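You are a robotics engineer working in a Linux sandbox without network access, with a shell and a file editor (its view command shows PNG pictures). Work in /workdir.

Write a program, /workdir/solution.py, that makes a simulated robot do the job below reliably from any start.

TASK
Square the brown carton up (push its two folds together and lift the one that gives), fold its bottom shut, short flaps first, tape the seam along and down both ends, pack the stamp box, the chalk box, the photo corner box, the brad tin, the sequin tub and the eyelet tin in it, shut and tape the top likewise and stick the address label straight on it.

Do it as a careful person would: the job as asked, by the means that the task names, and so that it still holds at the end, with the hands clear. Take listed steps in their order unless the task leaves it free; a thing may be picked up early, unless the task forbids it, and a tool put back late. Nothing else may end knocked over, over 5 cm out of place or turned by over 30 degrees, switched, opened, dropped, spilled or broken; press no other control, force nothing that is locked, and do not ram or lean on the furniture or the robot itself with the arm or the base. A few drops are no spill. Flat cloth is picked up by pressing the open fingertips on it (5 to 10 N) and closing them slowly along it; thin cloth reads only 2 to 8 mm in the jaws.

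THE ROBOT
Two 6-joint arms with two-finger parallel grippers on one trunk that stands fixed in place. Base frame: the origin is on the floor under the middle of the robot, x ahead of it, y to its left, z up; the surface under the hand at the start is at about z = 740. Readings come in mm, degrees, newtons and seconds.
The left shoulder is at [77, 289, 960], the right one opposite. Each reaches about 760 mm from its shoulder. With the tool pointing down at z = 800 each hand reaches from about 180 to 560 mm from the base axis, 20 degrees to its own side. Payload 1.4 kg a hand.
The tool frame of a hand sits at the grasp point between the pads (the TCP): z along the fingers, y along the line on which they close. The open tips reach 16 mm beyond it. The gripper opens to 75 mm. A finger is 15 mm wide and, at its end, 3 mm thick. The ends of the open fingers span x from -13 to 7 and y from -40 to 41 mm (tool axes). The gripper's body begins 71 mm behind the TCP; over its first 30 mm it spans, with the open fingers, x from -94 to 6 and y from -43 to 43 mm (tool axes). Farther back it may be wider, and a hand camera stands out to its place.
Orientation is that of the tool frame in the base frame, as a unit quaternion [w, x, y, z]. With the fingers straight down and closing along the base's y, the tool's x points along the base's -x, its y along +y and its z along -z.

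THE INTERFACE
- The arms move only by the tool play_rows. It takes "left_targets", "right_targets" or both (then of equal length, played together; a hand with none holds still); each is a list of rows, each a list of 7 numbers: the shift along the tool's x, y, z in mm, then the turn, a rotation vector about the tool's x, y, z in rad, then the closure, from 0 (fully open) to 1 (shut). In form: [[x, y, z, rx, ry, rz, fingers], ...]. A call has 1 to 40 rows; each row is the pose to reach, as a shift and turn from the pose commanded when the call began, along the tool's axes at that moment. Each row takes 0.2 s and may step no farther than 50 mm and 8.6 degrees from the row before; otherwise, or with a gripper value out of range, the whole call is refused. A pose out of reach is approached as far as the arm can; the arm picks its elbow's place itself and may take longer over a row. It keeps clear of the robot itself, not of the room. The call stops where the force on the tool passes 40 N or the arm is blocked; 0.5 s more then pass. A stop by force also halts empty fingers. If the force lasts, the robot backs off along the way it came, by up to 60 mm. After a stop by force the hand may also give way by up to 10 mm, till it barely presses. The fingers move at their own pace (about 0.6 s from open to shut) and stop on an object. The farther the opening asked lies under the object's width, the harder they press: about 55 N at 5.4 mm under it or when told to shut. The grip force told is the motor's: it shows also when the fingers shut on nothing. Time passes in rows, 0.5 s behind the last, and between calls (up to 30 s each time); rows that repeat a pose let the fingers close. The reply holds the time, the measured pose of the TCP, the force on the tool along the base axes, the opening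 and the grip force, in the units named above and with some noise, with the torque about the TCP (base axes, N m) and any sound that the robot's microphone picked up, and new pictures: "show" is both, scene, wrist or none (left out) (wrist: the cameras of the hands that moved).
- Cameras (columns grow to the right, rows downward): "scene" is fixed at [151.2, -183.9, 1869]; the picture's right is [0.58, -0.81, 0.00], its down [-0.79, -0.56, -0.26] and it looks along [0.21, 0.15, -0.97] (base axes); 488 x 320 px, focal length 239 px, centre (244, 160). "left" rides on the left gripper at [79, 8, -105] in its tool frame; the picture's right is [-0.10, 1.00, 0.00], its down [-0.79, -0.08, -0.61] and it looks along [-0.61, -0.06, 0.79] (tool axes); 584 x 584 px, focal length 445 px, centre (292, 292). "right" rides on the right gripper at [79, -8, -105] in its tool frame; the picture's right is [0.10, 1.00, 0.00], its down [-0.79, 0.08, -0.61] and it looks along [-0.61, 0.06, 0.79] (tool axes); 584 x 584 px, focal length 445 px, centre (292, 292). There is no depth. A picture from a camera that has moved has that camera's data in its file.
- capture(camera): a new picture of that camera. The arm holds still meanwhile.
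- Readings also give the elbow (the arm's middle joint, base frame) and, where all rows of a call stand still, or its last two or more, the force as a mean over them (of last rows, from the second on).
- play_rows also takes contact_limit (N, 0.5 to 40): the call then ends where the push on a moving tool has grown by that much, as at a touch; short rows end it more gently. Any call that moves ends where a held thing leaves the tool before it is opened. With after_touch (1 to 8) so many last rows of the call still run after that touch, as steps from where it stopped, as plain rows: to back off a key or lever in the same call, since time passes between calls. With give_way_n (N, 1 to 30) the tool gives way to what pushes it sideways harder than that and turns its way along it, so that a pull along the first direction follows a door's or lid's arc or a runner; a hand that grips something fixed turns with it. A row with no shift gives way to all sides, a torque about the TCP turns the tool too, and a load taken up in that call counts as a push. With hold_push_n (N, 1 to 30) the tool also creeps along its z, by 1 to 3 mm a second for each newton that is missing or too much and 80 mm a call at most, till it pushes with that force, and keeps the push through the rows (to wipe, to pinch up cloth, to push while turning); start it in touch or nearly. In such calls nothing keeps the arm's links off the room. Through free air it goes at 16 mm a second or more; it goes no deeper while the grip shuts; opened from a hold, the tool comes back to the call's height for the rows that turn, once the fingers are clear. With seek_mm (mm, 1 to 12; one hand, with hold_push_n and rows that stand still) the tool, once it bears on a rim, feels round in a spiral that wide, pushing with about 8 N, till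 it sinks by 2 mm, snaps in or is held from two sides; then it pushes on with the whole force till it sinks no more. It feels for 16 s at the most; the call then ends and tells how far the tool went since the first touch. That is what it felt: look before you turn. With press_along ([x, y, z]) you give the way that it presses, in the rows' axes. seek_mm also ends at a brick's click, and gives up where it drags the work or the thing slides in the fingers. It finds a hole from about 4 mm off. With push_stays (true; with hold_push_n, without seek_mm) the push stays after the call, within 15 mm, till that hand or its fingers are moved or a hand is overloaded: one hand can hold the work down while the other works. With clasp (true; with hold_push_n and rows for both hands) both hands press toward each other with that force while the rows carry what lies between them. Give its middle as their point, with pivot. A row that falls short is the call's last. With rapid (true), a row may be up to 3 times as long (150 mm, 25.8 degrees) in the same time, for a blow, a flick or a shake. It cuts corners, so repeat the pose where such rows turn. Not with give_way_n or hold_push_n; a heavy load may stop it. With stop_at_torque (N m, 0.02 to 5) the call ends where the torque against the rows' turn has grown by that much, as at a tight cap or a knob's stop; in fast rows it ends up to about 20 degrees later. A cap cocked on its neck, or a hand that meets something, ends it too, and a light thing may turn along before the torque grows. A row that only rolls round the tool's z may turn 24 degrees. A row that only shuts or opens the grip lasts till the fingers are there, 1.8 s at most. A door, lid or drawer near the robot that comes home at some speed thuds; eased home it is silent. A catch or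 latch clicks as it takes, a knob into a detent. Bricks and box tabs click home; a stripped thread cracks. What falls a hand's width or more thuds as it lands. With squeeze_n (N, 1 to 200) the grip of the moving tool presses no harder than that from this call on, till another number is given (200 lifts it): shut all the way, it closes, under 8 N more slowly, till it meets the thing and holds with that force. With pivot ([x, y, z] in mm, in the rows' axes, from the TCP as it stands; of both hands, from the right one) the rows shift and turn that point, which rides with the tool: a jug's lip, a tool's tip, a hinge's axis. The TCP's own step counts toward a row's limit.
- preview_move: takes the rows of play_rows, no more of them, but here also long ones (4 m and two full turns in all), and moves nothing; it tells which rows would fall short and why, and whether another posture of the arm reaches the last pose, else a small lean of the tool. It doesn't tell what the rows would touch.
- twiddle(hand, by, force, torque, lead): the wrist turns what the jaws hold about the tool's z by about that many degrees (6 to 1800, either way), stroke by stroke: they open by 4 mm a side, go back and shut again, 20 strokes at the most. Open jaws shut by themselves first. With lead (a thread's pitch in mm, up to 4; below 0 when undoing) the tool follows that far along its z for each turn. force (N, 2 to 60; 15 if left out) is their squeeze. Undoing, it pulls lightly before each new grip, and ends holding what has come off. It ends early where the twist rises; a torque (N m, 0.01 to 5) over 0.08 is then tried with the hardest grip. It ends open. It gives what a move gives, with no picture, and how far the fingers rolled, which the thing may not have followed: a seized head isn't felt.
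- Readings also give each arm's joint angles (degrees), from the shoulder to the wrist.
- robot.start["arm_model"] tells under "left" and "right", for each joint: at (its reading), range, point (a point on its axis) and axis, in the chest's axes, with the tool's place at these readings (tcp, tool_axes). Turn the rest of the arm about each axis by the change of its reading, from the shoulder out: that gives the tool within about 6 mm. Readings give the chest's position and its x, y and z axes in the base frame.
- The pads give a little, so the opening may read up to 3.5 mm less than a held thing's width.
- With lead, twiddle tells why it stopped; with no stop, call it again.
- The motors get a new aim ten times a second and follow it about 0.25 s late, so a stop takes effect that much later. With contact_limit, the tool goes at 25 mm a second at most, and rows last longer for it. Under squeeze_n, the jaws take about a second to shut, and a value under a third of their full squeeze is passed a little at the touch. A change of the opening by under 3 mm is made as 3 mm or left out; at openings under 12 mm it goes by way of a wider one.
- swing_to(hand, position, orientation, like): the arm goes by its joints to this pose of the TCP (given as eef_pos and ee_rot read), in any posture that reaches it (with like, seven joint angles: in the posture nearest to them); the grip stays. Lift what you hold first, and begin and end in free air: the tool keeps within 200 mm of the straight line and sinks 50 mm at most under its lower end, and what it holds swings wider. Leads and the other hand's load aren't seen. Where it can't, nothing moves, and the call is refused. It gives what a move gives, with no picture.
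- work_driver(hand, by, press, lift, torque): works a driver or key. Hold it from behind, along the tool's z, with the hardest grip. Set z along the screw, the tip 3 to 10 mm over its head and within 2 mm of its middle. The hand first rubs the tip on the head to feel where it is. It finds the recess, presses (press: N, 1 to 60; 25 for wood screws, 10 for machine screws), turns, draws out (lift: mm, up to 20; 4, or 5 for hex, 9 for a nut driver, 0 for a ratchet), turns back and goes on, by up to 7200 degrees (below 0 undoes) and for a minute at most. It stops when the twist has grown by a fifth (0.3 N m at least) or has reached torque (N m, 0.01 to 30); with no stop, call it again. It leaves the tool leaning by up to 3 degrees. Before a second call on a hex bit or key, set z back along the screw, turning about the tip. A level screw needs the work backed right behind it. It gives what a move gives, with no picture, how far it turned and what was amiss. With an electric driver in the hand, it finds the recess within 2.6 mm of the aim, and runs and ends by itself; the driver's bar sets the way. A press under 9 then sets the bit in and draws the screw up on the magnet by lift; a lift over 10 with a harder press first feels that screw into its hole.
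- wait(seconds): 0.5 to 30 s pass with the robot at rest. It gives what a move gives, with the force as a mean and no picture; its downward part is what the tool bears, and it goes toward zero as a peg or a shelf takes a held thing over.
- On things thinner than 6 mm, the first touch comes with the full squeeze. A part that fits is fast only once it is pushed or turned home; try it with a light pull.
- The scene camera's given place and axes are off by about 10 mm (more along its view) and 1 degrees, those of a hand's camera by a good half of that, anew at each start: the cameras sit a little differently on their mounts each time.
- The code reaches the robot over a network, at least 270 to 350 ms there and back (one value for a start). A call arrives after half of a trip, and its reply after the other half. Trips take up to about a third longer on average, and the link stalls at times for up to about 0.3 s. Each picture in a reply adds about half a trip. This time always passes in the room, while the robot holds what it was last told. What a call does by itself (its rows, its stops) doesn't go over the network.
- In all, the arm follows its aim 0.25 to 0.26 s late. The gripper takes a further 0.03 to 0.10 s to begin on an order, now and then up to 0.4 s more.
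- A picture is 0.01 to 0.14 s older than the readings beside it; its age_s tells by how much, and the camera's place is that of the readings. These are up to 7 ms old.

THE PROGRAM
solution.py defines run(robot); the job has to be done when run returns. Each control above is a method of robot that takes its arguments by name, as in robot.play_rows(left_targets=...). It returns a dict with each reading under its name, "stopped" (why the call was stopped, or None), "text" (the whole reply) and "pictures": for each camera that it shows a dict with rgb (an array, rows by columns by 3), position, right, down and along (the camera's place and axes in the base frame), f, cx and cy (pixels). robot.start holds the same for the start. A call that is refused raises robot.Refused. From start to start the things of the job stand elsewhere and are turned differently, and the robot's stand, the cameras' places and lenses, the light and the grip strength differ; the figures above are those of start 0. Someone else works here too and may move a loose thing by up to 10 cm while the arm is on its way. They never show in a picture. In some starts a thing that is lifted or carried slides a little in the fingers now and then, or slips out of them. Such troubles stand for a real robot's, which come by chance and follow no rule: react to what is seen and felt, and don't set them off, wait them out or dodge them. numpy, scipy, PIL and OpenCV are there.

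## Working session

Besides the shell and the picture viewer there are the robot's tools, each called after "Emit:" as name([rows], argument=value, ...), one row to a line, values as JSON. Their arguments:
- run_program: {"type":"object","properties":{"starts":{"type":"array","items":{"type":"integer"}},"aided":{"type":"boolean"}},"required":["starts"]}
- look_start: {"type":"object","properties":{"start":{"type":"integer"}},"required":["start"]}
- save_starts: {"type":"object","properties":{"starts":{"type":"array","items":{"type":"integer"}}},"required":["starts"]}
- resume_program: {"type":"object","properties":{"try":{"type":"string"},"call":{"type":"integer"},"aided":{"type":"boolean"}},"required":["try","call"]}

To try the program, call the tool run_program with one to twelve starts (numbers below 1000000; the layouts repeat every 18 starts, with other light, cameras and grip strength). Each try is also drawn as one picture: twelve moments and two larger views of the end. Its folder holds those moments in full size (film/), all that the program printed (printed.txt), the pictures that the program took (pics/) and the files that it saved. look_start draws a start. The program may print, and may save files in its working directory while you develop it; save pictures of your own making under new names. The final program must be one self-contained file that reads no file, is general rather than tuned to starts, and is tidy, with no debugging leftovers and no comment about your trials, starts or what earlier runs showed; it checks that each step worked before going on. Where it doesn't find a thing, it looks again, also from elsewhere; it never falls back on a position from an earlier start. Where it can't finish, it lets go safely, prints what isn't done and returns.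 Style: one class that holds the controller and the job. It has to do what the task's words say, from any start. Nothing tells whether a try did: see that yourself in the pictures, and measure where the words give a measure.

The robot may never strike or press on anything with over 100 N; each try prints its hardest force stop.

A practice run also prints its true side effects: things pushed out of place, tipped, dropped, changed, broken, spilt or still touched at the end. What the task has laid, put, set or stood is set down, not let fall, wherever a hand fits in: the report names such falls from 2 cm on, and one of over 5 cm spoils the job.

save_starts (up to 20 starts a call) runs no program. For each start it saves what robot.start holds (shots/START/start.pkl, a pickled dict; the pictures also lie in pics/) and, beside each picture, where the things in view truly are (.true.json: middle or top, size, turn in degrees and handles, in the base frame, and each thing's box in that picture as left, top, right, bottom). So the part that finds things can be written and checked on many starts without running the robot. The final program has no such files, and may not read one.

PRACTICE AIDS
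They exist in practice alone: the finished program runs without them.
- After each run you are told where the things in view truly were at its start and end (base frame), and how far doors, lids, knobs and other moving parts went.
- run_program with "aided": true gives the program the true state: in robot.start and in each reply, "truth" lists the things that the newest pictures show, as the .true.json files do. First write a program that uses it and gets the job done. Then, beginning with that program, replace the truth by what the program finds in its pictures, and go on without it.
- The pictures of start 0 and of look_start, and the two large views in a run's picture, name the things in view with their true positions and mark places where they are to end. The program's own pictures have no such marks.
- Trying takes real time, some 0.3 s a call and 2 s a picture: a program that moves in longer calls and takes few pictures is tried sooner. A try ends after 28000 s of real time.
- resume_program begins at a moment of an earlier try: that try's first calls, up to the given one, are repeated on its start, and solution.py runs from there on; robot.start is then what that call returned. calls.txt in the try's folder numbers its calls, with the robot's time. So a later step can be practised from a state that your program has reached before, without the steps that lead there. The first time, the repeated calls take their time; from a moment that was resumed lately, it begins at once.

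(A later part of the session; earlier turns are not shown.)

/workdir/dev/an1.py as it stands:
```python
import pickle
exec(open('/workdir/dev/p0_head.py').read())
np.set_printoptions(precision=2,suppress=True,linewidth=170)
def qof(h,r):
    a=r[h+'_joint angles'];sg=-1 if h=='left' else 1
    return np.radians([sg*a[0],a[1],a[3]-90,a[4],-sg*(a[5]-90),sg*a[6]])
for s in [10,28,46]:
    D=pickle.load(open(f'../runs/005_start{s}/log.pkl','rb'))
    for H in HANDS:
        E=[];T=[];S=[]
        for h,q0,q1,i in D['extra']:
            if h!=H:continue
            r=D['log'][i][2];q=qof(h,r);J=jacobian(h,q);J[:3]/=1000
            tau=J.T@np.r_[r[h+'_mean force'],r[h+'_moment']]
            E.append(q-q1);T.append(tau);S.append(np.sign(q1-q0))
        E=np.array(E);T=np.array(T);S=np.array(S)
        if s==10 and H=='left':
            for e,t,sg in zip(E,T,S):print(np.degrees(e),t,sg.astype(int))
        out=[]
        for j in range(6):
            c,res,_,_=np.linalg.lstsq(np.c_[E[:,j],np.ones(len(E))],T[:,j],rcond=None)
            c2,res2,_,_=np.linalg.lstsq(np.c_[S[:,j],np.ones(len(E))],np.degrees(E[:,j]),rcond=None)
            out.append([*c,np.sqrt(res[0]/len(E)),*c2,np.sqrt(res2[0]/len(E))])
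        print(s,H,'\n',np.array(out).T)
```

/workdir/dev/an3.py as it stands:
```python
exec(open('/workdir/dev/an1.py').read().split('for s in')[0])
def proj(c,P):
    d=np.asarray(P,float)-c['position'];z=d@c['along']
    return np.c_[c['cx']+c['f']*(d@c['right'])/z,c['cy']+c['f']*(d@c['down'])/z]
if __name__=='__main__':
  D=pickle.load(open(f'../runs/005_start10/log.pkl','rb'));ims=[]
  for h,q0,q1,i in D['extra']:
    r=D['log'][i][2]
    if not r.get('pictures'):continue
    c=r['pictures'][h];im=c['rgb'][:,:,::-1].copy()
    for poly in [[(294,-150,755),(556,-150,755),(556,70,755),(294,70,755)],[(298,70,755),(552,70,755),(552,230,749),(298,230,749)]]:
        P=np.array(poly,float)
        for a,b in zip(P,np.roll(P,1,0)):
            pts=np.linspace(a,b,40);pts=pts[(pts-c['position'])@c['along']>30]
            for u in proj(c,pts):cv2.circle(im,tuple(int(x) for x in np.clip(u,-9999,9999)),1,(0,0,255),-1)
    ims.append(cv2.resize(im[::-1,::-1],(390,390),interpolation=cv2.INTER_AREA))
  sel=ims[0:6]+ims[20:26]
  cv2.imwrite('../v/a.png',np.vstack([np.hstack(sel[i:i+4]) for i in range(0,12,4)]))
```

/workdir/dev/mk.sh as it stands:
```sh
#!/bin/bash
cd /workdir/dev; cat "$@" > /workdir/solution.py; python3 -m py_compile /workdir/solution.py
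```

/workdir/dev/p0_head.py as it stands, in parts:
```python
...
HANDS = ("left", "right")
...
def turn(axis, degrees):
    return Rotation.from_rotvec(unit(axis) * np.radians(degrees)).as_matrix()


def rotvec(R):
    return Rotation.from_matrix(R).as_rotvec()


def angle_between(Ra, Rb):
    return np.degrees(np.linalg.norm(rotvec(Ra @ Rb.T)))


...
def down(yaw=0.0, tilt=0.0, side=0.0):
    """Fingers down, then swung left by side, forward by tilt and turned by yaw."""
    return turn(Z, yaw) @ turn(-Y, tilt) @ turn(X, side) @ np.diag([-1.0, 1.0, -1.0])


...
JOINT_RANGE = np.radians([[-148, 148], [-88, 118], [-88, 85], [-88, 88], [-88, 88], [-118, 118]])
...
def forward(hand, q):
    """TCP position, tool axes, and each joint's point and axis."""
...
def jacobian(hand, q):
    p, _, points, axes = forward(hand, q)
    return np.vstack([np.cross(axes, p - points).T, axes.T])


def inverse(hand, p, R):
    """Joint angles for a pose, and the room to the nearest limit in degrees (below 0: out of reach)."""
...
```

View /workdir/v/a.png

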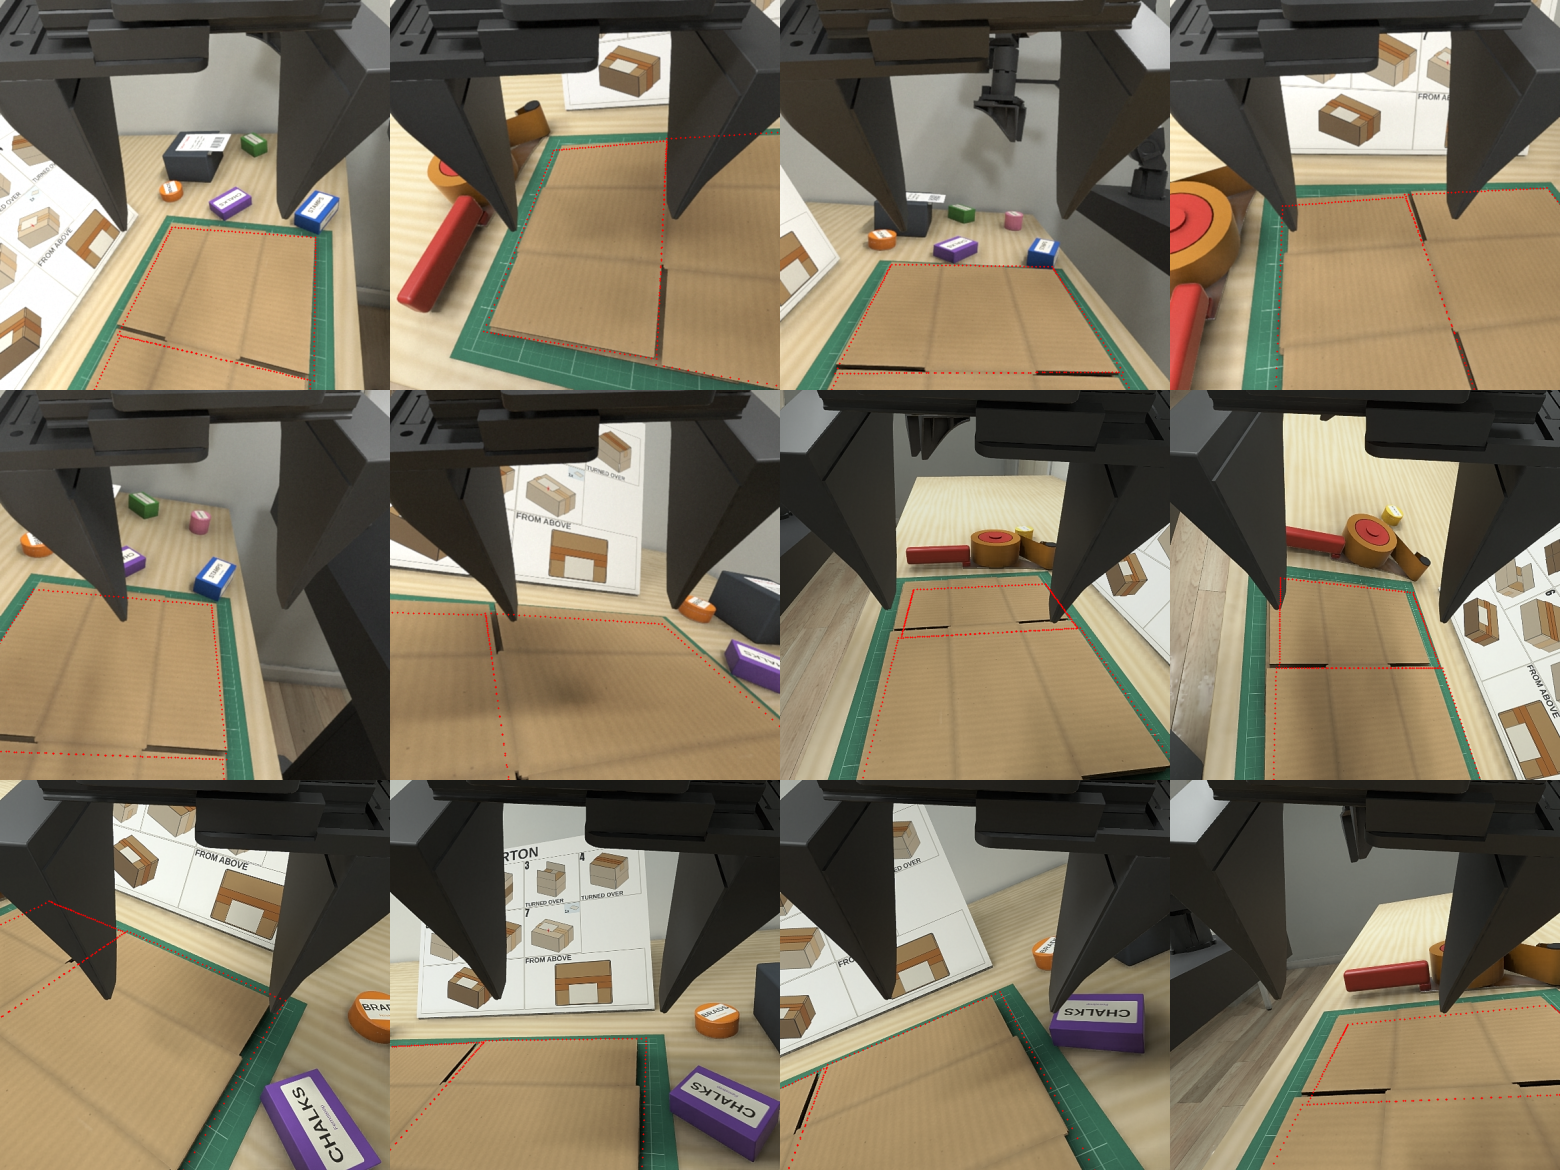

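```bash
cd /workdir/dev; cat > ba1.py <<'E'
import sys,time
exec(open('/workdir/dev/an3.py').read().split("if __name__")[0])
from scipy.sparse import lil_matrix, coo_matrix
from scipy.sparse.linalg import spsolve
import scipy.sparse as sp
s=int(sys.argv[1])
D=pickle.load(open(f'../runs/005_start{s}/log.pkl','rb'));V=[]
for h,q0,q1,i in D['extra']:
    r=D['log'][i][2]
    if r.get('pictures'):
        c=r['pictures'][h];qq=r[h+'_ee_rot'];R=Rotation.from_quat([*qq[1:],qq[0]]).as_matrix()
        V.append(dict(h=h,c=c,q=qof(h,r),dirn=np.sign(q1-q0),p=np.array(r[h+'_eef_pos']),R=R,qc=q1,truth=r['truth']))
sift=cv2.SIFT_create(3000,contrastThreshold=0.015)
for H in HANDS:
    st=np.array([v['c']['rgb'].mean(2) for v in V if v['h']==H]);m=(np.percentile(st,90,axis=0)<95)
    m=~ndimage.binary_dilation(ndimage.binary_opening(m,iterations=2),iterations=6)
    for v in V:
        if v['h']==H:
            g=cv2.cvtColor(v['c']['rgb'],cv2.COLOR_RGB2GRAY);k,d=sift.detectAndCompute(g,m.astype(np.uint8)*255)
            v['uv']=np.array([x.pt for x in k]);d=np.sqrt(d/d.sum(1,keepdims=True));v['d']=d;v['mask']=m
            c=v['c'];v['C']=np.array(c['position']);v['A']=Rotation.from_matrix(np.c_[c['right'],c['down'],c['along']]).as_matrix()
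f=445.3
def rays(v,uv): 
    d=np.c_[(uv-291.5)/f,np.ones(len(uv))]@v['A'].T;return d/np.linalg.norm(d,axis=1)[:,None]
M=[]
for a in range(len(V)):
  for b in range(a):
    S=V[a]['d']@V[b]['d'].T;j=S.argmax(1);best=S.max(1);S2=S.copy();S2[np.arange(len(j)),j]=-1;sec=S2.max(1)
    ok=(np.sqrt(2-2*best+1e-6)<0.75*np.sqrt(2-2*sec))&(S.argmax(0)[j]==np.arange(len(j)))
    i=np.where(ok)[0];j=j[i]
    if len(i)<8:continue
    ra,rb=rays(V[a],V[a]['uv'][i]),rays(V[b],V[b]['uv'][j]);bl=V[b]['C']-V[a]['C']
    n=np.cross(ra,rb);nn=np.linalg.norm(n,axis=1);ta=np.einsum('ij,ij->i',np.cross(bl,rb),n)/nn**2;tb=np.einsum('ij,ij->i',np.cross(bl,ra),n)/nn**2
    P=V[a]['C']+ra*ta[:,None];gap=np.abs(n@bl)/nn
    ok=(nn>0.1)&(ta>80)&(tb>80)&(ta<900)&(gap<0.08*ta+10)&(P[:,2]>690)&(P[:,2]<1050)
    if ok.sum()<8:continue
    i,j,P=i[ok],j[ok],P[ok]
    E,inl=cv2.findEssentialMat(V[a]['uv'][i],V[b]['uv'][j],np.array([[f,0,291.5],[0,f,291.5],[0,0,1]]),cv2.RANSAC,0.999,1.0)
    if inl is None or inl.sum()<8:continue
    inl=inl.ravel()>0
    k=np.random.permutation(np.where(inl)[0])[:40]
    M+=[(a,b,*V[a]['uv'][x],*V[b]['uv'][y]) for x,y in zip(i[k],j[k])]
M=np.array(M);print(len(M),np.bincount(M[:,:2].astype(int).ravel()))
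for v in V:del v['d'],v['uv']
pickle.dump((V,M),open(f'ba{s}.pkl','wb'))
E
for s in 10 28 46; do python3 ba1.py $s; done
```

```text
5093 [489  85 349 217 194 340 260 365 163  95 220 538 456 199 311 258 354  91 207 419  73 249 380 376 212  37 141 349 338 363   0 118 239  51 264 385 321 344  14 322]
5810 [538 161 273 200 159 256 214 316 110  56  98 581 374 155 261 190 300  79 112 358 176 387 547 478 331  46 392 552 425 453  21 210 418  61 354 456 435 547  51 489]
5139 [466 125 279 238 182 259 225 277 165  98 166 481 393 116 283 218 287  88 167 329 137 388 404 391 274  72 298 424 360 420  16 131 228  71 274 383 376 386  44 359]
```

```bash
cd /workdir/dev; cat > ba2.py <<'E'
import sys,time
exec(open('/workdir/dev/an3.py').read().split("if __name__")[0])
from scipy.spatial import ConvexHull
s=int(sys.argv[1]);V,M=pickle.load(open(f'ba{s}.pkl','rb'));f=445.3;N=len(V)
def box(x0,x1,y0,y1,z0,z1):return [(x,y,z) for x in(x0,x1) for y in(y0,y1) for z in(z0,z1)]
CP=np.array(box(294,556,-146,66,751,755)+box(294,556,14,226,741,745)+box(374.5,475.5,-150,70,751,755)+box(374.5,475.5,10,230,741,745)+box(298,552,-146,-145,747,751)+box(374.5,475.5,-150,-149,747,751)+box(298,552,225,226,745,749)+box(374.5,475.5,229,230,745,749),float)
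for v in V:
    im=cv2.GaussianBlur(v['c']['rgb'],(0,0),0.8).astype(float);g=(im[...,1]-im[...,0])/(im.sum(2)/3+10)
    m=ndimage.binary_fill_holes(ndimage.binary_opening(ndimage.binary_closing(g>0.12,iterations=2),iterations=1))
    e=m&~ndimage.binary_erosion(m)&v['mask'];e[:4]=e[-4:]=0;e[:,:4]=e[:,-4:]=0
    yy,xx=np.nonzero(e);G=ndimage.gaussian_filter(m*1.,2);n=-np.c_[ndimage.sobel(G,1)[yy,xx],ndimage.sobel(G,0)[yy,xx]];n/=np.linalg.norm(n,axis=1)[:,None]+1e-9
    uv=np.c_[xx,yy]+0.5*n;o=np.clip(np.round(uv+5*n).astype(int),0,583);col=im[o[:,1],o[:,0]]
    br=col[:,2]/col[:,0];wood=(br>0.62)&(col[:,0]>130)&(br<0.85);card=(br<0.6)&(col[:,0]>70)&(col[:,1]/col[:,0]>0.68)
    pick=lambda u:u[np.random.permutation(len(u))[:60]]
    v['em'],v['ec']=pick(uv[wood]),pick(uv[card])
ia,ib=M[:,0].astype(int),M[:,1].astype(int)
def poses(x):
    return np.array([v['C'] for v in V])+x[:,:3],Rotation.from_rotvec(np.radians(x[:,3:])).as_matrix()@np.array([v['A'] for v in V])
def dirs(uv,h,g):
    u=(uv-291.5)/(f*(1+g[5+h]/100))[...,None];return np.c_[u*(1+g[7]/100*(u**2).sum(1))[:,None],np.ones(len(uv))]
hid=np.array([v['h']=='right' for v in V]).astype(int)
def resid(C,A,g):
    ra=np.einsum('nij,nj->ni',A[ia],dirs(M[:,2:4],hid[ia],g));rb=np.einsum('nij,nj->ni',A[ib],dirs(M[:,4:6],hid[ib],g));b=C[ib]-C[ia]
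    la,lb=np.cross(b,ra),np.cross(b,rb);out=[f*(la*rb).sum(1)/np.sqrt((la**2).sum(1)+(lb**2).sum(1))]
    for k,v in enumerate(V):
        d=dirs(v['em'],np.full(len(v['em']),hid[k]),g)@A[k].T;t=(740.7-C[k,2])/d[:,2];P=C[k]+d*t[:,None]
        l=(P-[g[0],g[1],0])@turn(Z,g[2]);out.append(np.maximum(np.abs(l[:,0])-g[3]/2,np.abs(l[:,1])-g[4]/2)*f/np.abs(t)*0.7)
        d=dirs(v['ec'],np.full(len(v['ec']),hid[k]),g)@A[k].T;u=d[:,:2]/-d[:,2:];w=CP-C[k];eq=ConvexHull(w[:,:2]/-w[:,2:]).equations
        out.append((u@eq[:,:2].T+eq[:,2]).max(1)*f*d[:,2]**2/np.linalg.norm(d,axis=1)*0.8)
    return np.concatenate(out)
own=[np.stack([ia,ib],1)]+[np.full((len(v['em'])+len(v['ec']),2),k) for k,v in enumerate(V)];own=np.vstack(own)
def solve():
    x=np.zeros((N,6));g=np.array([425,40,0,310,440,0,0,0.]);pri=np.r_[np.tile([1/10]*3+[1/3]*3,N),0,0,0,0,0,.3,.3,.3]+1e-4
    for it,sc in enumerate([20,20,10,10,5,5,3,2,1.5,1,1,1]):
        r=resid(*poses(x),g);J=np.zeros((len(r),N*6+8),np.float32)
        for k in range(N):
            for j in range(6):
                y=x.copy();y[k,j]+=0.01;J[:,k*6+j]=(resid(*poses(y),g)-r)/0.01 if it%3==0 else Jold[:,k*6+j]
        for j in range(8):
            y=g.copy();y[j]+=0.01;J[:,N*6+j]=(resid(*poses(x),y)-r)/0.01
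        Jold=J;w=1/(1+(r/sc)**2);Jd=J.astype(float)
        Hs=Jd.T@(Jd*w[:,None])+np.diag(pri**2);cur=np.r_[x.ravel(),0,0,0,0,0,g[5:]]
        d=np.linalg.solve(Hs,-Jd.T@(w*r)-pri**2*cur);x+=d[:-8].reshape(N,6);g+=d[-8:]
    print(np.median(np.abs(r[:len(M)])),np.median(np.abs(r[len(M):])),g)
    return x,g,Hs
x,g,Hs=solve();C,A=poses(x);sd=np.sqrt(np.diag(np.linalg.inv(Hs)))[:-8].reshape(N,6)
for k,v in enumerate(V):v['Ct'],v['At'],v['sd'],v['H']=C[k],A[k],sd[k],Hs[k*6:k*6+6,k*6:k*6+6];del v['c'],v['mask']
pickle.dump(V,open(f'true{s}.pkl','wb'))
if s==10:
  for k,v in enumerate(V):
    if k%2==0:print(v['h'][0],v['A'].T@x[k,:3],v['R'].T@x[k,3:],sd[k,[0,3]])
E
(time python3 ba2.py 10) 2>&1 & python3 ba2.py 28; wait; python3 ba2.py 46
```

```text
0.5734841551263181 3.0154571728927855 [469.48 -15.04   0.35 218.14 313.01  41.83  30.93 -21.25]
0.22797830842707836 0.33351684072082444 [425.78  40.32  -0.27 319.3  440.12   0.94   0.23  -0.1 ]
l [ 5.59 -1.56 -5.05] [ 1.35  0.98 -1.16] [0.89 0.11]
l [ 4.69 -0.91 -5.39] [ 1.12  0.17 -1.29] [0.59 0.06]
l [ 5.   -3.36 -6.4 ] [ 0.69  0.41 -1.49] [0.82 0.1 ]
l [ 7.18 -0.11 -4.95] [ 1.08 -0.15 -1.01] [0.64 0.05]
l [ 5.36 -2.48 -8.47] [ 0.96  0.4  -1.43] [0.52 0.06]
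l [ 5.32 -2.29 -5.17] [ 1.16  0.31 -1.1 ] [0.48 0.07]
l [ 6.3  -2.57 -6.6 ] [ 1.31  0.5  -1.34] [0.61 0.07]
l [ 6.01 -3.17 -6.53] [ 1.28  0.51 -1.31] [0.93 0.1 ]
l [ 7.79 -1.43 -6.67] [ 1.25  1.15 -1.02] [0.78 0.07]
l [ 6.81 -3.74 -7.29] [ 0.87  0.11 -1.16] [0.6  0.06]
r [ 3.2   2.82 -1.29] [1.6  1.85 1.4 ] [0.98 0.06]
r [ 3.36  0.82 -0.93] [2.   0.18 1.22] [0.61 0.1 ]
r [ 2.32 -1.22 -1.61] [ 1.12 -0.78  1.06] [0.73 0.09]
r [ 1.7  -0.04  0.27] [1.79 0.34 1.23] [0.8  0.13]
r [ 3.4   2.64 -0.12] [1.82 1.19 0.86] [0.57 0.06]
r [ 4.23 -0.21 -0.45] [2.3  0.72 1.06] [0.33 0.2 ]
r [ 3.05  1.91 -1.33] [1.5  1.34 1.27] [0.5  0.06]
r [4.25 3.86 0.67] [1.4  1.83 1.17] [0.52 0.06]
r [1.34 0.09 0.55] [ 1.73 -0.41  1.37] [0.61 0.11]
r [ 3.21  3.26 -0.44] [1.44 1.76 1.59] [1.37 0.1 ]

real	0m8.848s
user	0m8.648s
sys	0m0.196s
0.247895283600522 0.32004679029079414 [425.61  40.38  -0.24 319.43 439.51   0.94  -0.2   -0.21]
```

```bash
cd /workdir/dev; cat > ba3.py <<'E'
import sys,time
exec(open('/workdir/dev/an3.py').read().split("if __name__")[0])
def grav(h,q):
    p,R,P,A=forward(h,q)
    ms=[(1,(P[1]+P[2])/2,1.2),(2,(P[2]+P[3])/2,1.0),(3,(P[3]+P[4])/2,0.45),(5,P[4]+R@[0,0,60],1.0)]
    return np.array([sum(m*9.81e-3*np.dot(A[j],np.cross(c-P[j],-Z)) for k,c,m in ms if k>=j) for j in range(6)])
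for s in [10,46]:
  V=pickle.load(open(f'true{s}.pkl','rb'))
  for H in HANDS:
    W=[v for v in V if v['h']==H and v['sd'][3:].max()<0.4]
    for v in W:
        v['q']=inverse(H,v['p'],v['R'])[0];v['tau']=grav(H,v['q']);v['mp']=v['R'].T@(v['C']-v['p']);v['mR']=v['R'].T@v['A']
    mp=np.mean([v['mp'] for v in W],0);mR=Rotation.from_matrix([v['mR'] for v in W]).mean().as_matrix()
    print(s,H,len(W),'mount spread',np.std([v['mp'] for v in W],0),np.std([np.degrees(rotvec(v['mR']@mR.T)) for v in W],0))
    def res(x,use):
        o,b,c,m=x[:6],x[6:12]*use[0],x[12:18]*use[1],x[18:24];out=[]
        for v in W:
            p,R,_,_=forward(H,v['q']+np.radians(o+b*v['dirn']+c*v['tau']))
            C=p+R@(mp+m[:3]);A=R@Rotation.from_rotvec(np.radians(m[3:])).as_matrix()@mR
            out.append(np.r_[(v['Ct']-C),R.T@np.degrees(rotvec(v['At']@A.T))*6])
        return np.r_[np.ravel(out),x[:18]*0.5,x[18:21]/8,x[21:]/0.7]
    for use in [(0,0),(1,0),(0,1),(1,1)]:
        r=least_squares(res,np.zeros(24),args=(use,));e=r.fun[:6*len(W)].reshape(-1,6)
        print(' ',use,'rms',e.std(0)/[1,1,1,6,6,6],'\n      o',r.x[:6],'m',r.x[18:],*(['\n      b',r.x[6:12]] if use[0] else []),*(['c',r.x[12:18]] if use[1] else []))
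E
python3 ba3.py
```

```text
10 left 20 mount spread [0.21 0.22 0.16] [0.05 0.05 0.05]
  (0, 0) rms [1.23 1.07 0.92 0.31 0.23 0.2 ] 
      o [ 0.47  0.44 -0.57  0.69 -0.57 -0.42] m [ 3.11  6.95 -3.49  0.67  0.61 -0.16]
  (1, 0) rms [1.13 0.65 0.95 0.22 0.2  0.14] 
      o [ 0.4   0.66 -0.85  0.89 -0.43 -0.42] m [ 3.49  6.43 -3.4   0.7   0.42 -0.15] 
      b [-0.18 -0.13  0.   -0.16 -0.08 -0.12]
  (0, 1) rms [1.22 1.   0.84 0.26 0.17 0.2 ] 
      o [ 0.51  0.26 -1.17  0.79 -0.44 -0.39] m [ 3.22  6.78 -2.14  0.74  0.5  -0.16] c [ 0.    0.02  0.07  0.81 -0.12 -0.  ]
  (1, 1) rms [1.05 0.58 0.82 0.19 0.18 0.13] 
      o [ 0.43  0.29 -1.04  0.8  -0.3  -0.4 ] m [ 3.4   6.45 -2.81  0.71  0.45 -0.15] 
      b [-0.17 -0.11 -0.03 -0.11 -0.16 -0.14] c [ 0.    0.04  0.03  0.66 -0.75  0.  ]
10 right 20 mount spread [0.3  0.25 0.14] [0.05 0.05 0.05]
  (0, 0) rms [0.93 1.08 1.07 0.27 0.18 0.21] 
      o [ 0.43 -0.59  1.07 -0.99 -1.45  1.5 ] m [-2.22 -0.77 -1.62  0.46  0.72  0.2 ]
  (1, 0) rms [0.8  1.1  1.   0.21 0.19 0.14] 
      o [ 0.47 -0.54  1.   -0.93 -1.44  1.53] m [-2.06 -0.91 -1.6   0.5   0.66  0.2 ] 
      b [-0.13 -0.02 -0.04 -0.06 -0.15 -0.08]
  (0, 1) rms [0.84 1.08 1.17 0.27 0.15 0.2 ] 
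      o [ 0.41 -0.96  0.13 -1.   -1.43  1.48] m [-2.31 -0.67 -1.48  0.45  0.69  0.2 ] c [-0.    0.05  0.19  0.14  0.32 -0.  ]
  (1, 1) rms [0.75 1.08 1.13 0.19 0.17 0.13] 
      o [ 0.46 -0.87  0.29 -0.98 -1.48  1.53] m [-2.09 -0.83 -1.82  0.5   0.71  0.2 ] 
      b [-0.13 -0.03 -0.01 -0.07 -0.18 -0.08] c [-0.    0.04  0.15 -0.08 -0.46 -0.  ]
46 left 20 mount spread [0.18 0.25 0.12] [0.07 0.04 0.05]
  (0, 0) rms [2.26 1.63 0.82 0.41 0.22 0.23] 
      o [ 0.49  0.17 -0.09  0.35 -0.63 -0.11] m [-0.44  4.23  2.85  0.32  0.62 -0.08]
  (1, 0) rms [2.12 1.12 0.68 0.32 0.22 0.18] 
      o [ 0.4   0.42 -0.44  0.62 -0.47 -0.12] m [ 0.1   3.84  3.08  0.31  0.39 -0.08] 
      b [-0.22 -0.15 -0.02 -0.16 -0.16 -0.19]
  (0, 1) rms [2.32 1.6  0.86 0.36 0.18 0.24] 
      o [ 0.53 -0.05 -0.61  0.55 -0.61 -0.06] m [-0.5   4.16  4.33  0.35  0.41 -0.08] c [-0.    0.03  0.06  0.71  0.62 -0.  ]
  (1, 1) rms [2.09 1.09 0.82 0.3  0.19 0.18] 
      o [ 0.43 -0.12 -0.35  0.55 -0.38 -0.1 ] m [-0.06  3.86  3.63  0.32  0.41 -0.08] 
      b [-0.22 -0.16 -0.04 -0.12 -0.22 -0.21] c [-0.    0.05 -0.02  0.55 -0.55  0.  ]
46 right 20 mount spread [0.33 0.24 0.19] [0.07 0.07 0.05]
  (0, 0) rms [1.06 1.23 1.06 0.19 0.21 0.17] 
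      o [ 0.51 -0.15  0.79 -1.03 -1.54  1.2 ] m [ 9.32 -0.84 -9.9  -0.11 -0.24  0.15]
  (1, 0) rms [0.94 1.16 0.97 0.15 0.22 0.13] 
      o [ 0.54 -0.11  0.74 -0.98 -1.53  1.21] m [ 9.41 -0.92 -9.87 -0.07 -0.29  0.15] 
      b [-0.1  -0.05 -0.05 -0.06 -0.11 -0.04]
  (0, 1) rms [1.   1.26 1.09 0.19 0.21 0.17] 
      o [ 0.51 -0.25  0.46 -1.   -1.5   1.19] m [ 9.28 -0.84 -9.73 -0.1  -0.28  0.15] c [0.   0.01 0.06 0.08 0.42 0.  ]
  (1, 1) rms [0.92 1.16 0.99 0.15 0.22 0.12] 
      o [ 0.54 -0.21  0.72 -0.95 -1.52  1.21] m [ 9.39 -0.95 -9.96 -0.05 -0.28  0.15] 
      b [-0.11 -0.05 -0.03 -0.08 -0.12 -0.04] c [-0.    0.01  0.01 -0.14 -0.06  0.  ]
```

```bash
cd /workdir/dev && cat > p1_motion.py <<'E'

# A joint comes to rest this far behind its command; the stiffness turns force readings into lag.
FRICTION_LAG = np.radians([0.35, 1.35, 1.1, 1.05, 1.0, 0.9])
BACKLASH = np.radians([0.15, 0.08, 0.03, 0.1, 0.15, 0.1])
STIFFNESS = np.array([45.0, 46.0, 40.0, 6.0, 5.0, 4.0])


class Trouble(Exception):
    """A step of the job has failed."""


class Job:
    """The controller of both arms and the steps of the job."""

    def __init__(self, robot):
        self.robot = robot
        self.reading = dict(robot.start)
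        self.offset = {h: np.zeros(6) for h in HANDS}
        self.grip = {h: 0.0 for h in HANDS}
        self.command, self.lag, self.aim = {}, {}, {}
        for hand in HANDS:
            self.resync(hand)

    # ---------------------------------------------------------------- readings

    def joints(self, hand):
        w, x, y, z = self.reading[hand + "_ee_rot"]
        q = inverse(hand, self.reading[hand + "_eef_pos"], Rotation.from_quat([x, y, z, w]).as_matrix())[0]
        told = np.array(self.reading[hand + "_joint angles"])[[0, 1, 3, 4, 5, 6]] - [0, 0, 90, 0, 90, 0]
        told = np.radians(told * ([-1, 1, 1, 1, 1, -1] if hand == "left" else [1, 1, 1, 1, -1, 1]))
        return q if np.abs(q - told).max() < 0.004 else told

    def slack(self, hand):
        return -BACKLASH * self.lag[hand] / (FRICTION_LAG + BACKLASH)

    def pose(self, hand):
        """Where the tool truly is, as far as the calibration tells."""
        return forward(hand, self.joints(hand) + self.offset[hand] + self.slack(hand))[:2]

    def force(self, hand):
        return np.array(self.reading.get(hand + "_mean force", self.reading[hand + "_wrist_force"]))

    def width(self, hand):
        return self.reading[hand + "_width"]

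    def strain(self, hand):
        """How far the joints' commands lie beyond their readings, judged by the motors' torque."""
        J = jacobian(hand, self.joints(hand))
        J[:3] /= 1000
        return -J.T @ np.r_[self.force(hand), self.reading[hand + "_moment"]] / STIFFNESS

    def resync(self, hand):
        """Takes up the commanded pose again after a call that ended on its own terms."""
        strain = self.strain(hand)
        self.command[hand] = self.joints(hand) + strain
        self.lag[hand] = np.clip(strain, -FRICTION_LAG, FRICTION_LAG)
        self.aim[hand] = forward(hand, self.command[hand] - self.lag[hand] + self.offset[hand])[:2]

    def note(self, reply):
        self.reading = {k: v for k, v in self.reading.items() if "mean force" not in k}
        self.reading.update(reply)
        return reply

    # ------------------------------------------------------------------ motion

    def room(self, hand, p, R):
        """Degrees left to the nearest joint limit at this pose."""
        return inverse(hand, p, R)[1]

    def play(self, paths, **options):
        """Plays poses (p, R, grip), one a row, leading each joint by its friction. True if it ran through."""
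        limit = FRICTION_LAG + BACKLASH
        rows = {}
        for hand, path in paths.items():
            lag, before = self.lag[hand], inverse(hand, *self.aim[hand])[0]
            rows[hand] = [(self.command[hand], lag, self.aim[hand], self.grip[hand])]
            for p, R, grip in path:
                q, room = inverse(hand, p, R)
                if room < -1:
                    raise Trouble(f"the {hand} hand cannot reach {np.round(p)}")
                lag = np.clip(lag + 3 * (q - before), -limit, limit)
                command = np.clip(q - self.offset[hand] + lag, JOINT_RANGE[:, 0] + 0.01, JOINT_RANGE[:, 1] - 0.01)
                rows[hand].append((command, lag, (np.asarray(p, float), R), grip))
                before = q
        rows = self.split_long_rows(rows)
        show = options.pop("show", None)
        count = len(next(iter(rows.values())))
        for first in range(1, count, 40):
            call = dict(options, show=show) if show and first + 40 >= count else dict(options)
            for hand in rows:
                p0, R0 = forward(hand, self.command[hand])[:2]
                call[hand + "_targets"] = []
                for command, _, _, grip in rows[hand][first:first + 40]:
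                    p, R = forward(hand, command)[:2]
                    call[hand + "_targets"].append(np.r_[R0.T @ (p - p0), rotvec(R0.T @ R), grip].tolist())
            reply = self.note(self.robot.play_rows(**call))
            for hand in rows:
                self.command[hand], self.lag[hand], self.aim[hand], self.grip[hand] = rows[hand][first:first + 40][-1]
                if reply["stopped"] or "hold_push_n" in options or "give_way_n" in options or self.astray(hand):
                    self.resync(hand)
            if reply["stopped"]:
                return False
        return True

    def astray(self, hand):
        believed = forward(hand, self.command[hand])[:2]
        felt = forward(hand, self.joints(hand) + self.strain(hand))[:2]
        return np.linalg.norm(believed[0] - felt[0]) > 20 or angle_between(believed[1], felt[1]) > 7

    @staticmethod
    def split_long_rows(rows):
        split = {hand: [own[0]] for hand, own in rows.items()}
        for i in range(1, len(next(iter(rows.values())))):
            parts = 1
            for hand, own in rows.items():
                (pa, Ra), (pb, Rb) = forward(hand, own[i - 1][0])[:2], forward(hand, own[i][0])[:2]
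                parts = max(parts, int(max(np.linalg.norm(pb - pa) / 47, angle_between(Ra, Rb) / 8.1)) + 1)
            for hand, own in rows.items():
                for k in range(1, parts + 1):
                    split[hand].append((own[i - 1][0] + (own[i][0] - own[i - 1][0]) * k / parts, *own[i][1:]))
        return split

    def move(self, speed=150.0, rest=1, arcs=False, **options):
        """Moves through waypoints (p, R, grip; None keeps a value), given per hand and played together.

        The way between two waypoints is straight, or with arcs straight in the joints' angles.
        """
        ways = {hand: options.pop(hand) for hand in HANDS if hand in options}
        now = {hand: (*self.aim[hand], self.grip[hand]) for hand in ways}
        paths = {hand: [] for hand in ways}
        for i in range(max(len(way) for way in ways.values())):
            goal, steps = {}, 1
            for hand, way in ways.items():
                point = tuple(way[min(i, len(way) - 1)]) + (None, None)
                goal[hand] = tuple(old if new is None else new for old, new in zip(now[hand], point))
                length = max(np.linalg.norm(goal[hand][0] - now[hand][0]),
                             5 * angle_between(goal[hand][1], now[hand][1]))
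                steps = max(steps, int(np.ceil(length / (0.2 * speed))))
            for hand in ways:
                (pa, Ra, _), (pb, Rb, grip) = now[hand], goal[hand]
                qa, qb, twist = inverse(hand, pa, Ra)[0], inverse(hand, pb, Rb)[0], rotvec(Rb @ Ra.T)
                for part in np.arange(1, steps + 1) / steps:
                    if arcs and part < 1:
                        pose = forward(hand, qa + part * (qb - qa))[:2]
                    else:
                        pose = pa + part * (pb - pa), Rotation.from_rotvec(part * twist).as_matrix() @ Ra
                    paths[hand].append((*pose, grip))
            now = goal
        return self.play({hand: path + path[-1:] * rest for hand, path in paths.items()}, **options)

    def go(self, hand, p=None, R=None, grip=None, **options):
        return self.move(**{hand: [(p, R, grip)]}, **options)

E
cat > devlog.py <<'E'

import pickle, time, traceback
np.set_printoptions(precision=1,suppress=True,linewidth=170)
A=lambda *a:np.array(a,float)
class Logged:
    "dev only: records calls"
    def __init__(s,robot):
        s.r=robot;s.start=robot.start;s.Refused=robot.Refused;s.log=[('start',{},robot.start)];s.n=0
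    def __getattr__(s,name):
        f=getattr(s.r,name)
        def call(**kw):
            r=f(**kw);s.n+=1;s.log.append((name,kw,r))
            if r.get('stopped'):print('  STOP',s.n,r['stopped'])
            ex=[l for l in r['text'].split('\n') if not l.startswith(('time','left_','right_','chest','left joints','right joints','pictures'))]
            if ex and name!='capture':print('  TEXT',s.n,' | '.join(ex)[:300])
            return r
        return call
    def save(s,extra=None):
        pickle.dump(dict(log=s.log,extra=extra),open('log.pkl','wb'))
def truth(j): return {t['name'].replace('brown carton ','').replace('brown ',''):t for t in j.reading.get('truth',[])}
def say(j,tag='',hands=HANDS,tr=True):
    o=f"[{j.robot.n} {tag}] t={j.reading['time']:.0f}"
    for h in hands:
        p,R=j.pose(h);cp,cR=j.aim[h]
        o+=f" | {h[0]} p{p.round()} e{p-cp} er{angle_between(R,cR):.1f} F{j.force(h).round()} w{j.width(h):.0f}"
    T=truth(j)
    if tr and T:
        ab=lambda n:''.join(w[0] for w in n.replace('bottom','B').replace('top','T').replace('wall','W').replace(' flap','').split())
        o+='\n      '+' '.join(f"{ab(n)}:{t['now']:.0f}" for n,t in sorted(T.items()) if 'now' in t)
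        if 'carton' in T:t=T['carton'];o+=f" carton{t['centre']} y{t['yaw']} t{t['tilt']}"
    print(o)
def run(robot):
    robot=Logged(robot);j=Job(robot)
    if robot.start['time']>0:
        for h in HANDS:
            w=j.width(h);j.grip[h]=1. if robot.start[h+'_grasp_force']>3 or w<2 else (0. if w>74 else 1-w/75)
    try: experiment(j)
    except Exception: print(traceback.format_exc()[-900:])
    robot.save(getattr(j,'extra',None))
def cal10(j):
    j.offset={'left':np.radians([0.4,0.66,-0.85,0.89,-0.43,-0.42]),'right':np.radians([0.47,-0.54,1.,-0.93,-1.44,1.53])}
    for h in HANDS:j.resync(h)
E
cat > e3.py <<'E'
def experiment(j):
    cal10(j)
    j.move(left=[(A(400,150,950),down(0,0),0)],right=[(A(380,-130,1000),down(80,65),0)],arcs=True,show='both');say(j)
    j.go('left',grip=1,rest=5,show='both');j.robot.capture(camera='right');say(j)
    j.go('left',R=down(-90),grip=1,rest=2);j.robot.capture(camera='right');say(j)
    j.go('left',grip=0,rest=5);j.robot.capture(camera='right');say(j)
    j.go('left',p=A(400,150,900),R=down(80),grip=0,rest=2);j.robot.capture(camera='right');say(j)
    j.go('left',R=down(0),grip=0,rest=2);j.robot.capture(camera='right');say(j)
E
./mk.sh p0_head.py p1_motion.py devlog.py e3.py
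```

```text
(no output)
```

Emit:
run_program(starts=[10])

```text
start 10: the program ran to its end; ended at 9 s after 3 calls; force stops 0; side effects: none; picture: runs/006_start10/film.png
truly, at the start (base frame, mm): brown carton middle [425.0, 120.0, 743.0], turned -90.0 degrees; stamp box middle [292.0, -210.0, 756.0], turned -115.0 degrees; brown carton inside top [380.0, 120.0, 825.0], turned -90.0 degrees; chalk box middle [455.0, -221.0, 752.0], turned 52.0 degrees; photo corner box middle [447.0, -447.0, 757.0], turned -46.0 degrees; brad tin middle [598.0, -246.0, 752.0], turned -57.0 degrees; sequin tub middle [318.0, -399.0, 759.0], turned -71.0 degrees; eyelet tin middle [584.0, 459.0, 755.0], turned -74.0 degrees; address label middle [545.0, -358.0, 815.0], turned -90.0 degrees; brown carton left bottom flap middle [338.0, 150.0, 750.0], turned to 0.0 degrees (shut 90.0, open 0.0); brown carton front bottom flap middle [334.0, 120.0, 743.0], turned to 0.0 degrees (shut 90.0, open 0.0); brown carton left wall middle [425.0, 150.0, 750.0], turned to 2.0 degrees (shut 90.0, open 0.0); brown carton back bottom flap middle [334.0, -40.0, 753.0], turned to 0.0 degrees (shut 90.0, open 0.0); brown carton back wall middle [425.0, -40.0, 753.0], turned to 178.0 degrees (shut 90.0, open 0.0); brown carton left top flap middle [512.0, 150.0, 750.0], turned to 0.0 degrees (shut 90.0, open 0.0); brown carton front top flap middle [516.0, 120.0, 743.0], turned to 0.0 degrees (shut 90.0, open 0.0)
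truly, at the end (base frame, mm): brown carton middle [425.0, 120.0, 743.0], turned -90.0 degrees; stamp box middle [292.0, -210.0, 756.0], turned -115.0 degrees; brown carton inside top [380.0, 120.0, 825.0], turned -90.0 degrees; chalk box middle [455.0, -221.0, 752.0], turned 52.0 degrees; photo corner box middle [447.0, -447.0, 757.0], turned -46.0 degrees; brad tin middle [598.0, -246.0, 752.0], turned -57.0 degrees; sequin tub middle [318.0, -399.0, 759.0], turned -71.0 degrees; eyelet tin middle [584.0, 459.0, 755.0], turned -74.0 degrees; address label middle [545.0, -358.0, 815.0], turned -90.0 degrees; brown carton left wall middle [425.0, 150.0, 750.0], turned to 2.0 degrees (shut 90.0, open 0.0); brown carton left bottom flap middle [338.0, 150.0, 750.0], turned to 0.0 degrees (shut 90.0, open 0.0); brown carton front bottom flap middle [334.0, 120.0, 743.0], turned to 0.0 degrees (shut 90.0, open 0.0); brown carton left top flap middle [512.0, 150.0, 750.0], turned to 0.0 degrees (shut 90.0, open 0.0); brown carton front top flap middle [516.0, 120.0, 743.0], turned to 0.0 degrees (shut 90.0, open 0.0); red tape gun middle [448.0, 323.0, 769.0], turned 0.0 degrees; brown carton back bottom flap middle [334.0, -40.0, 753.0], turned to 0.0 degrees (shut 90.0, open 0.0)
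truly, parts that move: brown carton left bottom flap turns from 90 (shut) to 0 (open) degrees: 0 at the start, 0 to 0 on the way, 0 at the end; brown carton front bottom flap turns from 90 (shut) to 0 (open) degrees: 0 at the start, 0 to 0 on the way, 0 at the end; brown carton left wall turns from 90 (shut) to 0 (open) degrees: 2 at the start, 2 to 2 on the way, 2 at the end; brown carton back bottom flap turns from 90 (shut) to 0 (open) degrees: 0 at the start, 0 to 0 on the way, 0 at the end; brown carton back wall turns from 90 (shut) to 0 (open) degrees: 178 at the start, 178 to 178 on the way, 178 at the end; brown carton left top flap turns from 90 (shut) to 0 (open) degrees: 0 at the start, 0 to 0 on the way, 0 at the end; brown carton front top flap turns from 90 (shut) to 0 (open) degrees: 0 at the start, 0 to 0 on the way, 0 at the end
[1 ] t=4 | l p[389. 155. 946.] e[-105.5   34.9  -19.6] er26.7 F[-11.   3.  -4.] w75 | r p[ 372. -128.  996.] e[47.4 -9.9  8. ] er13.4 F[7. 0. 2.] w75
[3 ] t=8 | l p[390. 155. 947.] e[-85.9  27.6 -10. ] er21.5 F[-9.  3. -3.] w0 | r p[ 372. -128.  996.] e[ 47.4 -10.    8. ] er13.6 F[ 6. -0.  1.] w75
Traceback (most recent call last):
  File "solution.py", line 298, in run
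    try: experiment(j)
         ~~~~~~~~~~^^^
  File "solution.py", line 308, in experiment
    j.go('left',R=down(-90),grip=1,rest=2);j.robot.capture(camera='right');say(j)
    ~~~~^^^^^^^^^^^^^^^^^^^^^^^^^^^^^^^^^^
  File "solution.py", line 260, in go
    return self.move(**{hand: [(p, R, grip)]}, **options)
           ~~~~~~~~~^^^^^^^^^^^^^^^^^^^^^^^^^^^^^^^^^^^^^
  File "solution.py", line 257, in move
    return self.play({hand: path + path[-1:] * rest for hand, path in paths.items()}, **options)
           ~~~~~~~~~^^^^^^^^^^^^^^^^^^^^^^^^^^^^^^^^^^^^^^^^^^^^^^^^^^^^^^^^^^^^^^^^^^^^^^^^^^^^
  File "solution.py", line 188, in play
    raise Trouble(f"the {hand} hand cannot reach {np.round(p)}")
<run_path>.Trouble: the left hand cannot reach [476. 127. 956.]
```

```bash
cd /workdir/dev && python3 - <<'E'
s=open('p1_motion.py').read()
i=s.index('    def strain');j=s.index('    def note')
s=s[:i]+'''    def resync(self, hand):
        """Takes the place where the hand has come to rest as its aim, so that the next move starts from there."""
        self.aim[hand] = self.pose(hand)
        self.command[hand] = inverse(hand, *self.aim[hand])[0] - self.offset[hand] + self.lag[hand]

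'''+s[j:]
i=s.index('    def astray');j=s.index('    @staticmethod')
s=s[:i]+s[j:]
s=s.replace(' or self.astray(hand)','').replace('''        self.command, self.lag, self.aim = {}, {}, {}
''','''        self.lag = {h: np.zeros(6) for h in HANDS}
        self.command, self.aim = {}, {}
''').replace('''STIFFNESS = np.array([45.0, 46.0, 40.0, 6.0, 5.0, 4.0])
''','').replace('; the stiffness turns force readings into lag','')
open('p1_motion.py','w').write(s)
E
cat > e3.py <<'E'
def experiment(j):
    cal10(j)
    j.move(left=[(A(400,150,950),down(0,0),0)],right=[(A(380,-130,1000),down(80,65),0)],arcs=True,show='both');say(j,tr=0)
    j.go('left',grip=1,rest=5);j.robot.capture(camera='right');say(j,tr=0)
    j.go('left',p=A(400,150,930),R=down(-90),grip=1,rest=2);j.robot.capture(camera='right');say(j,tr=0)
    j.go('left',grip=0,rest=5);j.robot.capture(camera='right');say(j,tr=0)
    j.go('left',p=A(400,150,900),R=down(70),grip=0,rest=2);j.robot.capture(camera='right');say(j,tr=0)
    j.go('left',R=down(0),grip=1,rest=2);j.robot.capture(camera='right');say(j,tr=0)
    j.go('left',p=A(425,245,790),rest=2);say(j,tr=0,hands=['left'])
    j.go('left',p=A(425,245,730),contact_limit=5);say(j,tr=0,hands=['left'])
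    j.go('left',rest=3);say(j,tr=0,hands=['left'])
    j.go('left',p=A(425,245,800),rest=2);say(j,tr=0,hands=['left'])
    j.resync('left')
    for z in [765,757,752,747,742,800]:
        j.go('left',p=A(425,245,z),rest=2,speed=60);say(j,tr=0,hands=['left'])
E
./mk.sh p0_head.py p1_motion.py devlog.py e3.py
```

```text
(no output)
```

Emit:
run_program(starts=[10], aided=true)

```text
start 10: the program ran to its end; ended at 48 s after 21 calls; force stops 0; side effects: none; picture: runs/007_start10/film.png
truly, at the start (base frame, mm): brown carton middle [425.0, 120.0, 743.0], turned -90.0 degrees; stamp box middle [292.0, -210.0, 756.0], turned -115.0 degrees; brown carton inside top [380.0, 120.0, 825.0], turned -90.0 degrees; chalk box middle [455.0, -221.0, 752.0], turned 52.0 degrees; photo corner box middle [447.0, -447.0, 757.0], turned -46.0 degrees; brad tin middle [598.0, -246.0, 752.0], turned -57.0 degrees; sequin tub middle [318.0, -399.0, 759.0], turned -71.0 degrees; eyelet tin middle [584.0, 459.0, 755.0], turned -74.0 degrees; address label middle [545.0, -358.0, 815.0], turned -90.0 degrees; brown carton left bottom flap middle [338.0, 150.0, 750.0], turned to 0.0 degrees (shut 90.0, open 0.0); brown carton front bottom flap middle [334.0, 120.0, 743.0], turned to 0.0 degrees (shut 90.0, open 0.0); brown carton left wall middle [425.0, 150.0, 750.0], turned to 2.0 degrees (shut 90.0, open 0.0); brown carton back bottom flap middle [334.0, -40.0, 753.0], turned to 0.0 degrees (shut 90.0, open 0.0); brown carton back wall middle [425.0, -40.0, 753.0], turned to 178.0 degrees (shut 90.0, open 0.0); brown carton left top flap middle [512.0, 150.0, 750.0], turned to 0.0 degrees (shut 90.0, open 0.0); brown carton front top flap middle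 [516.0, 120.0, 743.0], turned to 0.0 degrees (shut 90.0, open 0.0)
truly, at the end (base frame, mm): brown carton middle [425.0, 120.0, 743.0], turned -90.0 degrees; stamp box middle [292.0, -210.0, 756.0], turned -115.0 degrees; brown carton inside top [380.0, 120.0, 825.0], turned -90.0 degrees; chalk box middle [455.0, -221.0, 752.0], turned 52.0 degrees; photo corner box middle [447.0, -447.0, 757.0], turned -46.0 degrees; brad tin middle [598.0, -246.0, 752.0], turned -57.0 degrees; eyelet tin middle [584.0, 459.0, 755.0], turned -74.0 degrees; address label middle [545.0, -358.0, 815.0], turned -90.0 degrees; red tape gun middle [448.0, 323.0, 769.0], turned 0.0 degrees; brown carton left wall middle [425.0, 150.0, 750.0], turned to 2.0 degrees (shut 90.0, open 0.0); brown carton left bottom flap middle [338.0, 150.0, 750.0], turned to 0.0 degrees (shut 90.0, open 0.0); brown carton left top flap middle [512.0, 150.0, 750.0], turned to 0.0 degrees (shut 90.0, open 0.0); brown carton front bottom flap middle [334.0, 120.0, 743.0], turned to 0.0 degrees (shut 90.0, open 0.0); brown carton front top flap middle [516.0, 120.0, 743.0], turned to 0.0 degrees (shut 90.0, open 0.0); brown carton back bottom flap middle [334.0, -40.0, 753.0], turned to 0.0 degrees (shut 90.0, open 0.0); brown carton back wall middle [425.0, -40.0, 753.0], turned to 178.0 degrees (shut 90.0, open 0.0)
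truly, parts that move: brown carton left bottom flap turns from 90 (shut) to 0 (open) degrees: 0 at the start, 0 to 0 on the way, 0 at the end; brown carton front bottom flap turns from 90 (shut) to 0 (open) degrees: 0 at the start, 0 to 0 on the way, 0 at the end; brown carton left wall turns from 90 (shut) to 0 (open) degrees: 2 at the start, 2 to 2 on the way, 2 at the end; brown carton back bottom flap turns from 90 (shut) to 0 (open) degrees: 0 at the start, 0 to 0 on the way, 0 at the end; brown carton back wall turns from 90 (shut) to 0 (open) degrees: 178 at the start, 178 to 178 on the way, 178 at the end; brown carton left top flap turns from 90 (shut) to 0 (open) degrees: 0 at the start, 0 to 0 on the way, 0 at the end; brown carton front top flap turns from 90 (shut) to 0 (open) degrees: 0 at the start, 0 to 0 on the way, 0 at the end
[1 ] t=4 | l p[399. 150. 950.] e[-0.6  0.3 -0.4] er0.2 F[-11.   3.  -4.] w75 | r p[ 378. -131.  999.] e[-2.3 -1.1 -1.4] er0.7 F[8. 0. 2.] w75
[3 ] t=7 | l p[400. 150. 950.] e[-0.3  0.5 -0.2] er0.3 F[-10.   3.  -3.] w0 | r p[ 378. -131.  999.] e[-2.3 -0.9 -1. ] er0.2 F[ 7. -0.  2.] w75
[5 ] t=12 | l p[400. 151. 926.] e[-0.2  0.8 -4.1] er0.6 F[10. -5.  2.] w0 | r p[ 378. -131.  999.] e[-2.5 -1.4 -1. ] er0.3 F[ 6. -0.  2.] w75
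[7 ] t=16 | l p[399. 150. 926.] e[-1.   0.3 -4.3] er0.6 F[ 9. -5.  1.] w75 | r p[ 377. -131.  999.] e[-2.6 -1.3 -1.3] er0.2 F[ 6. -0.  2.] w75
[9 ] t=23 | l p[398. 149. 896.] e[-1.7 -0.8 -4.1] er1.0 F[ 9. -4.  1.] w75 | r p[ 377. -132.  999.] e[-2.8 -1.5 -1.3] er0.2 F[ 6. -0.  1.] w75
[11 ] t=28 | l p[399. 150. 900.] e[-0.6 -0.   0.2] er0.2 F[-9.  4. -2.] w0 | r p[ 377. -132.  999.] e[-2.9 -1.7 -1.3] er0.2 F[ 5. -0.  1.] w75
[12 ] t=30 | l p[422. 246. 788.] e[-2.7  1.  -2. ] er0.6 F[ 1. -0.  3.] w0
  STOP 13 stopped in row 2 (left hand): the force on the tool changed by as much as was asked; the commanded pose now lies on the row's line, as far along as the tool got
  TEXT 13 stopped in row 2 (left hand): the force on the tool changed by as much as was asked; the commanded pose now lies on the row's line, as far along as the tool got
[13 ] t=33 | l p[424. 245. 757.] e[0. 0. 0.] er0.0 F[-1. -0.  0.] w0
[14 ] t=35 | l p[424. 245. 757.] e[ 0.  -0.   0.1] er0.0 F[-0. -0.  1.] w0
[15 ] t=37 | l p[434. 244. 810.] e[ 8.7 -1.1  9.5] er1.4 F[-0. -0. -4.] w0
[16 ] t=39 | l p[420. 245. 767.] e[-4.9  0.3  2.1] er0.1 F[1. 0. 4.] w0
[17 ] t=41 | l p[421. 245. 759.] e[-4.1 -0.1  1.6] er0.1 F[ 1. -0.  4.] w0
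[18 ] t=42 | l p[422. 245. 756.] e[-3.5  0.4  4.3] er0.0 F[1. 0. 6.] w0
[19 ] t=44 | l p[422. 246. 756.] e[-3.5  0.6  9.1] er0.0 F[-1.  1.  9.] w0
[20 ] t=45 | l p[422. 245. 756.] e[-3.4  0.4 13.8] er0.0 F[-2.  0. 12.] w0
[21 ] t=47 | l p[421. 245. 796.] e[-4.5 -0.1 -3.6] er0.8 F[-1.  1. -4.] w0
```

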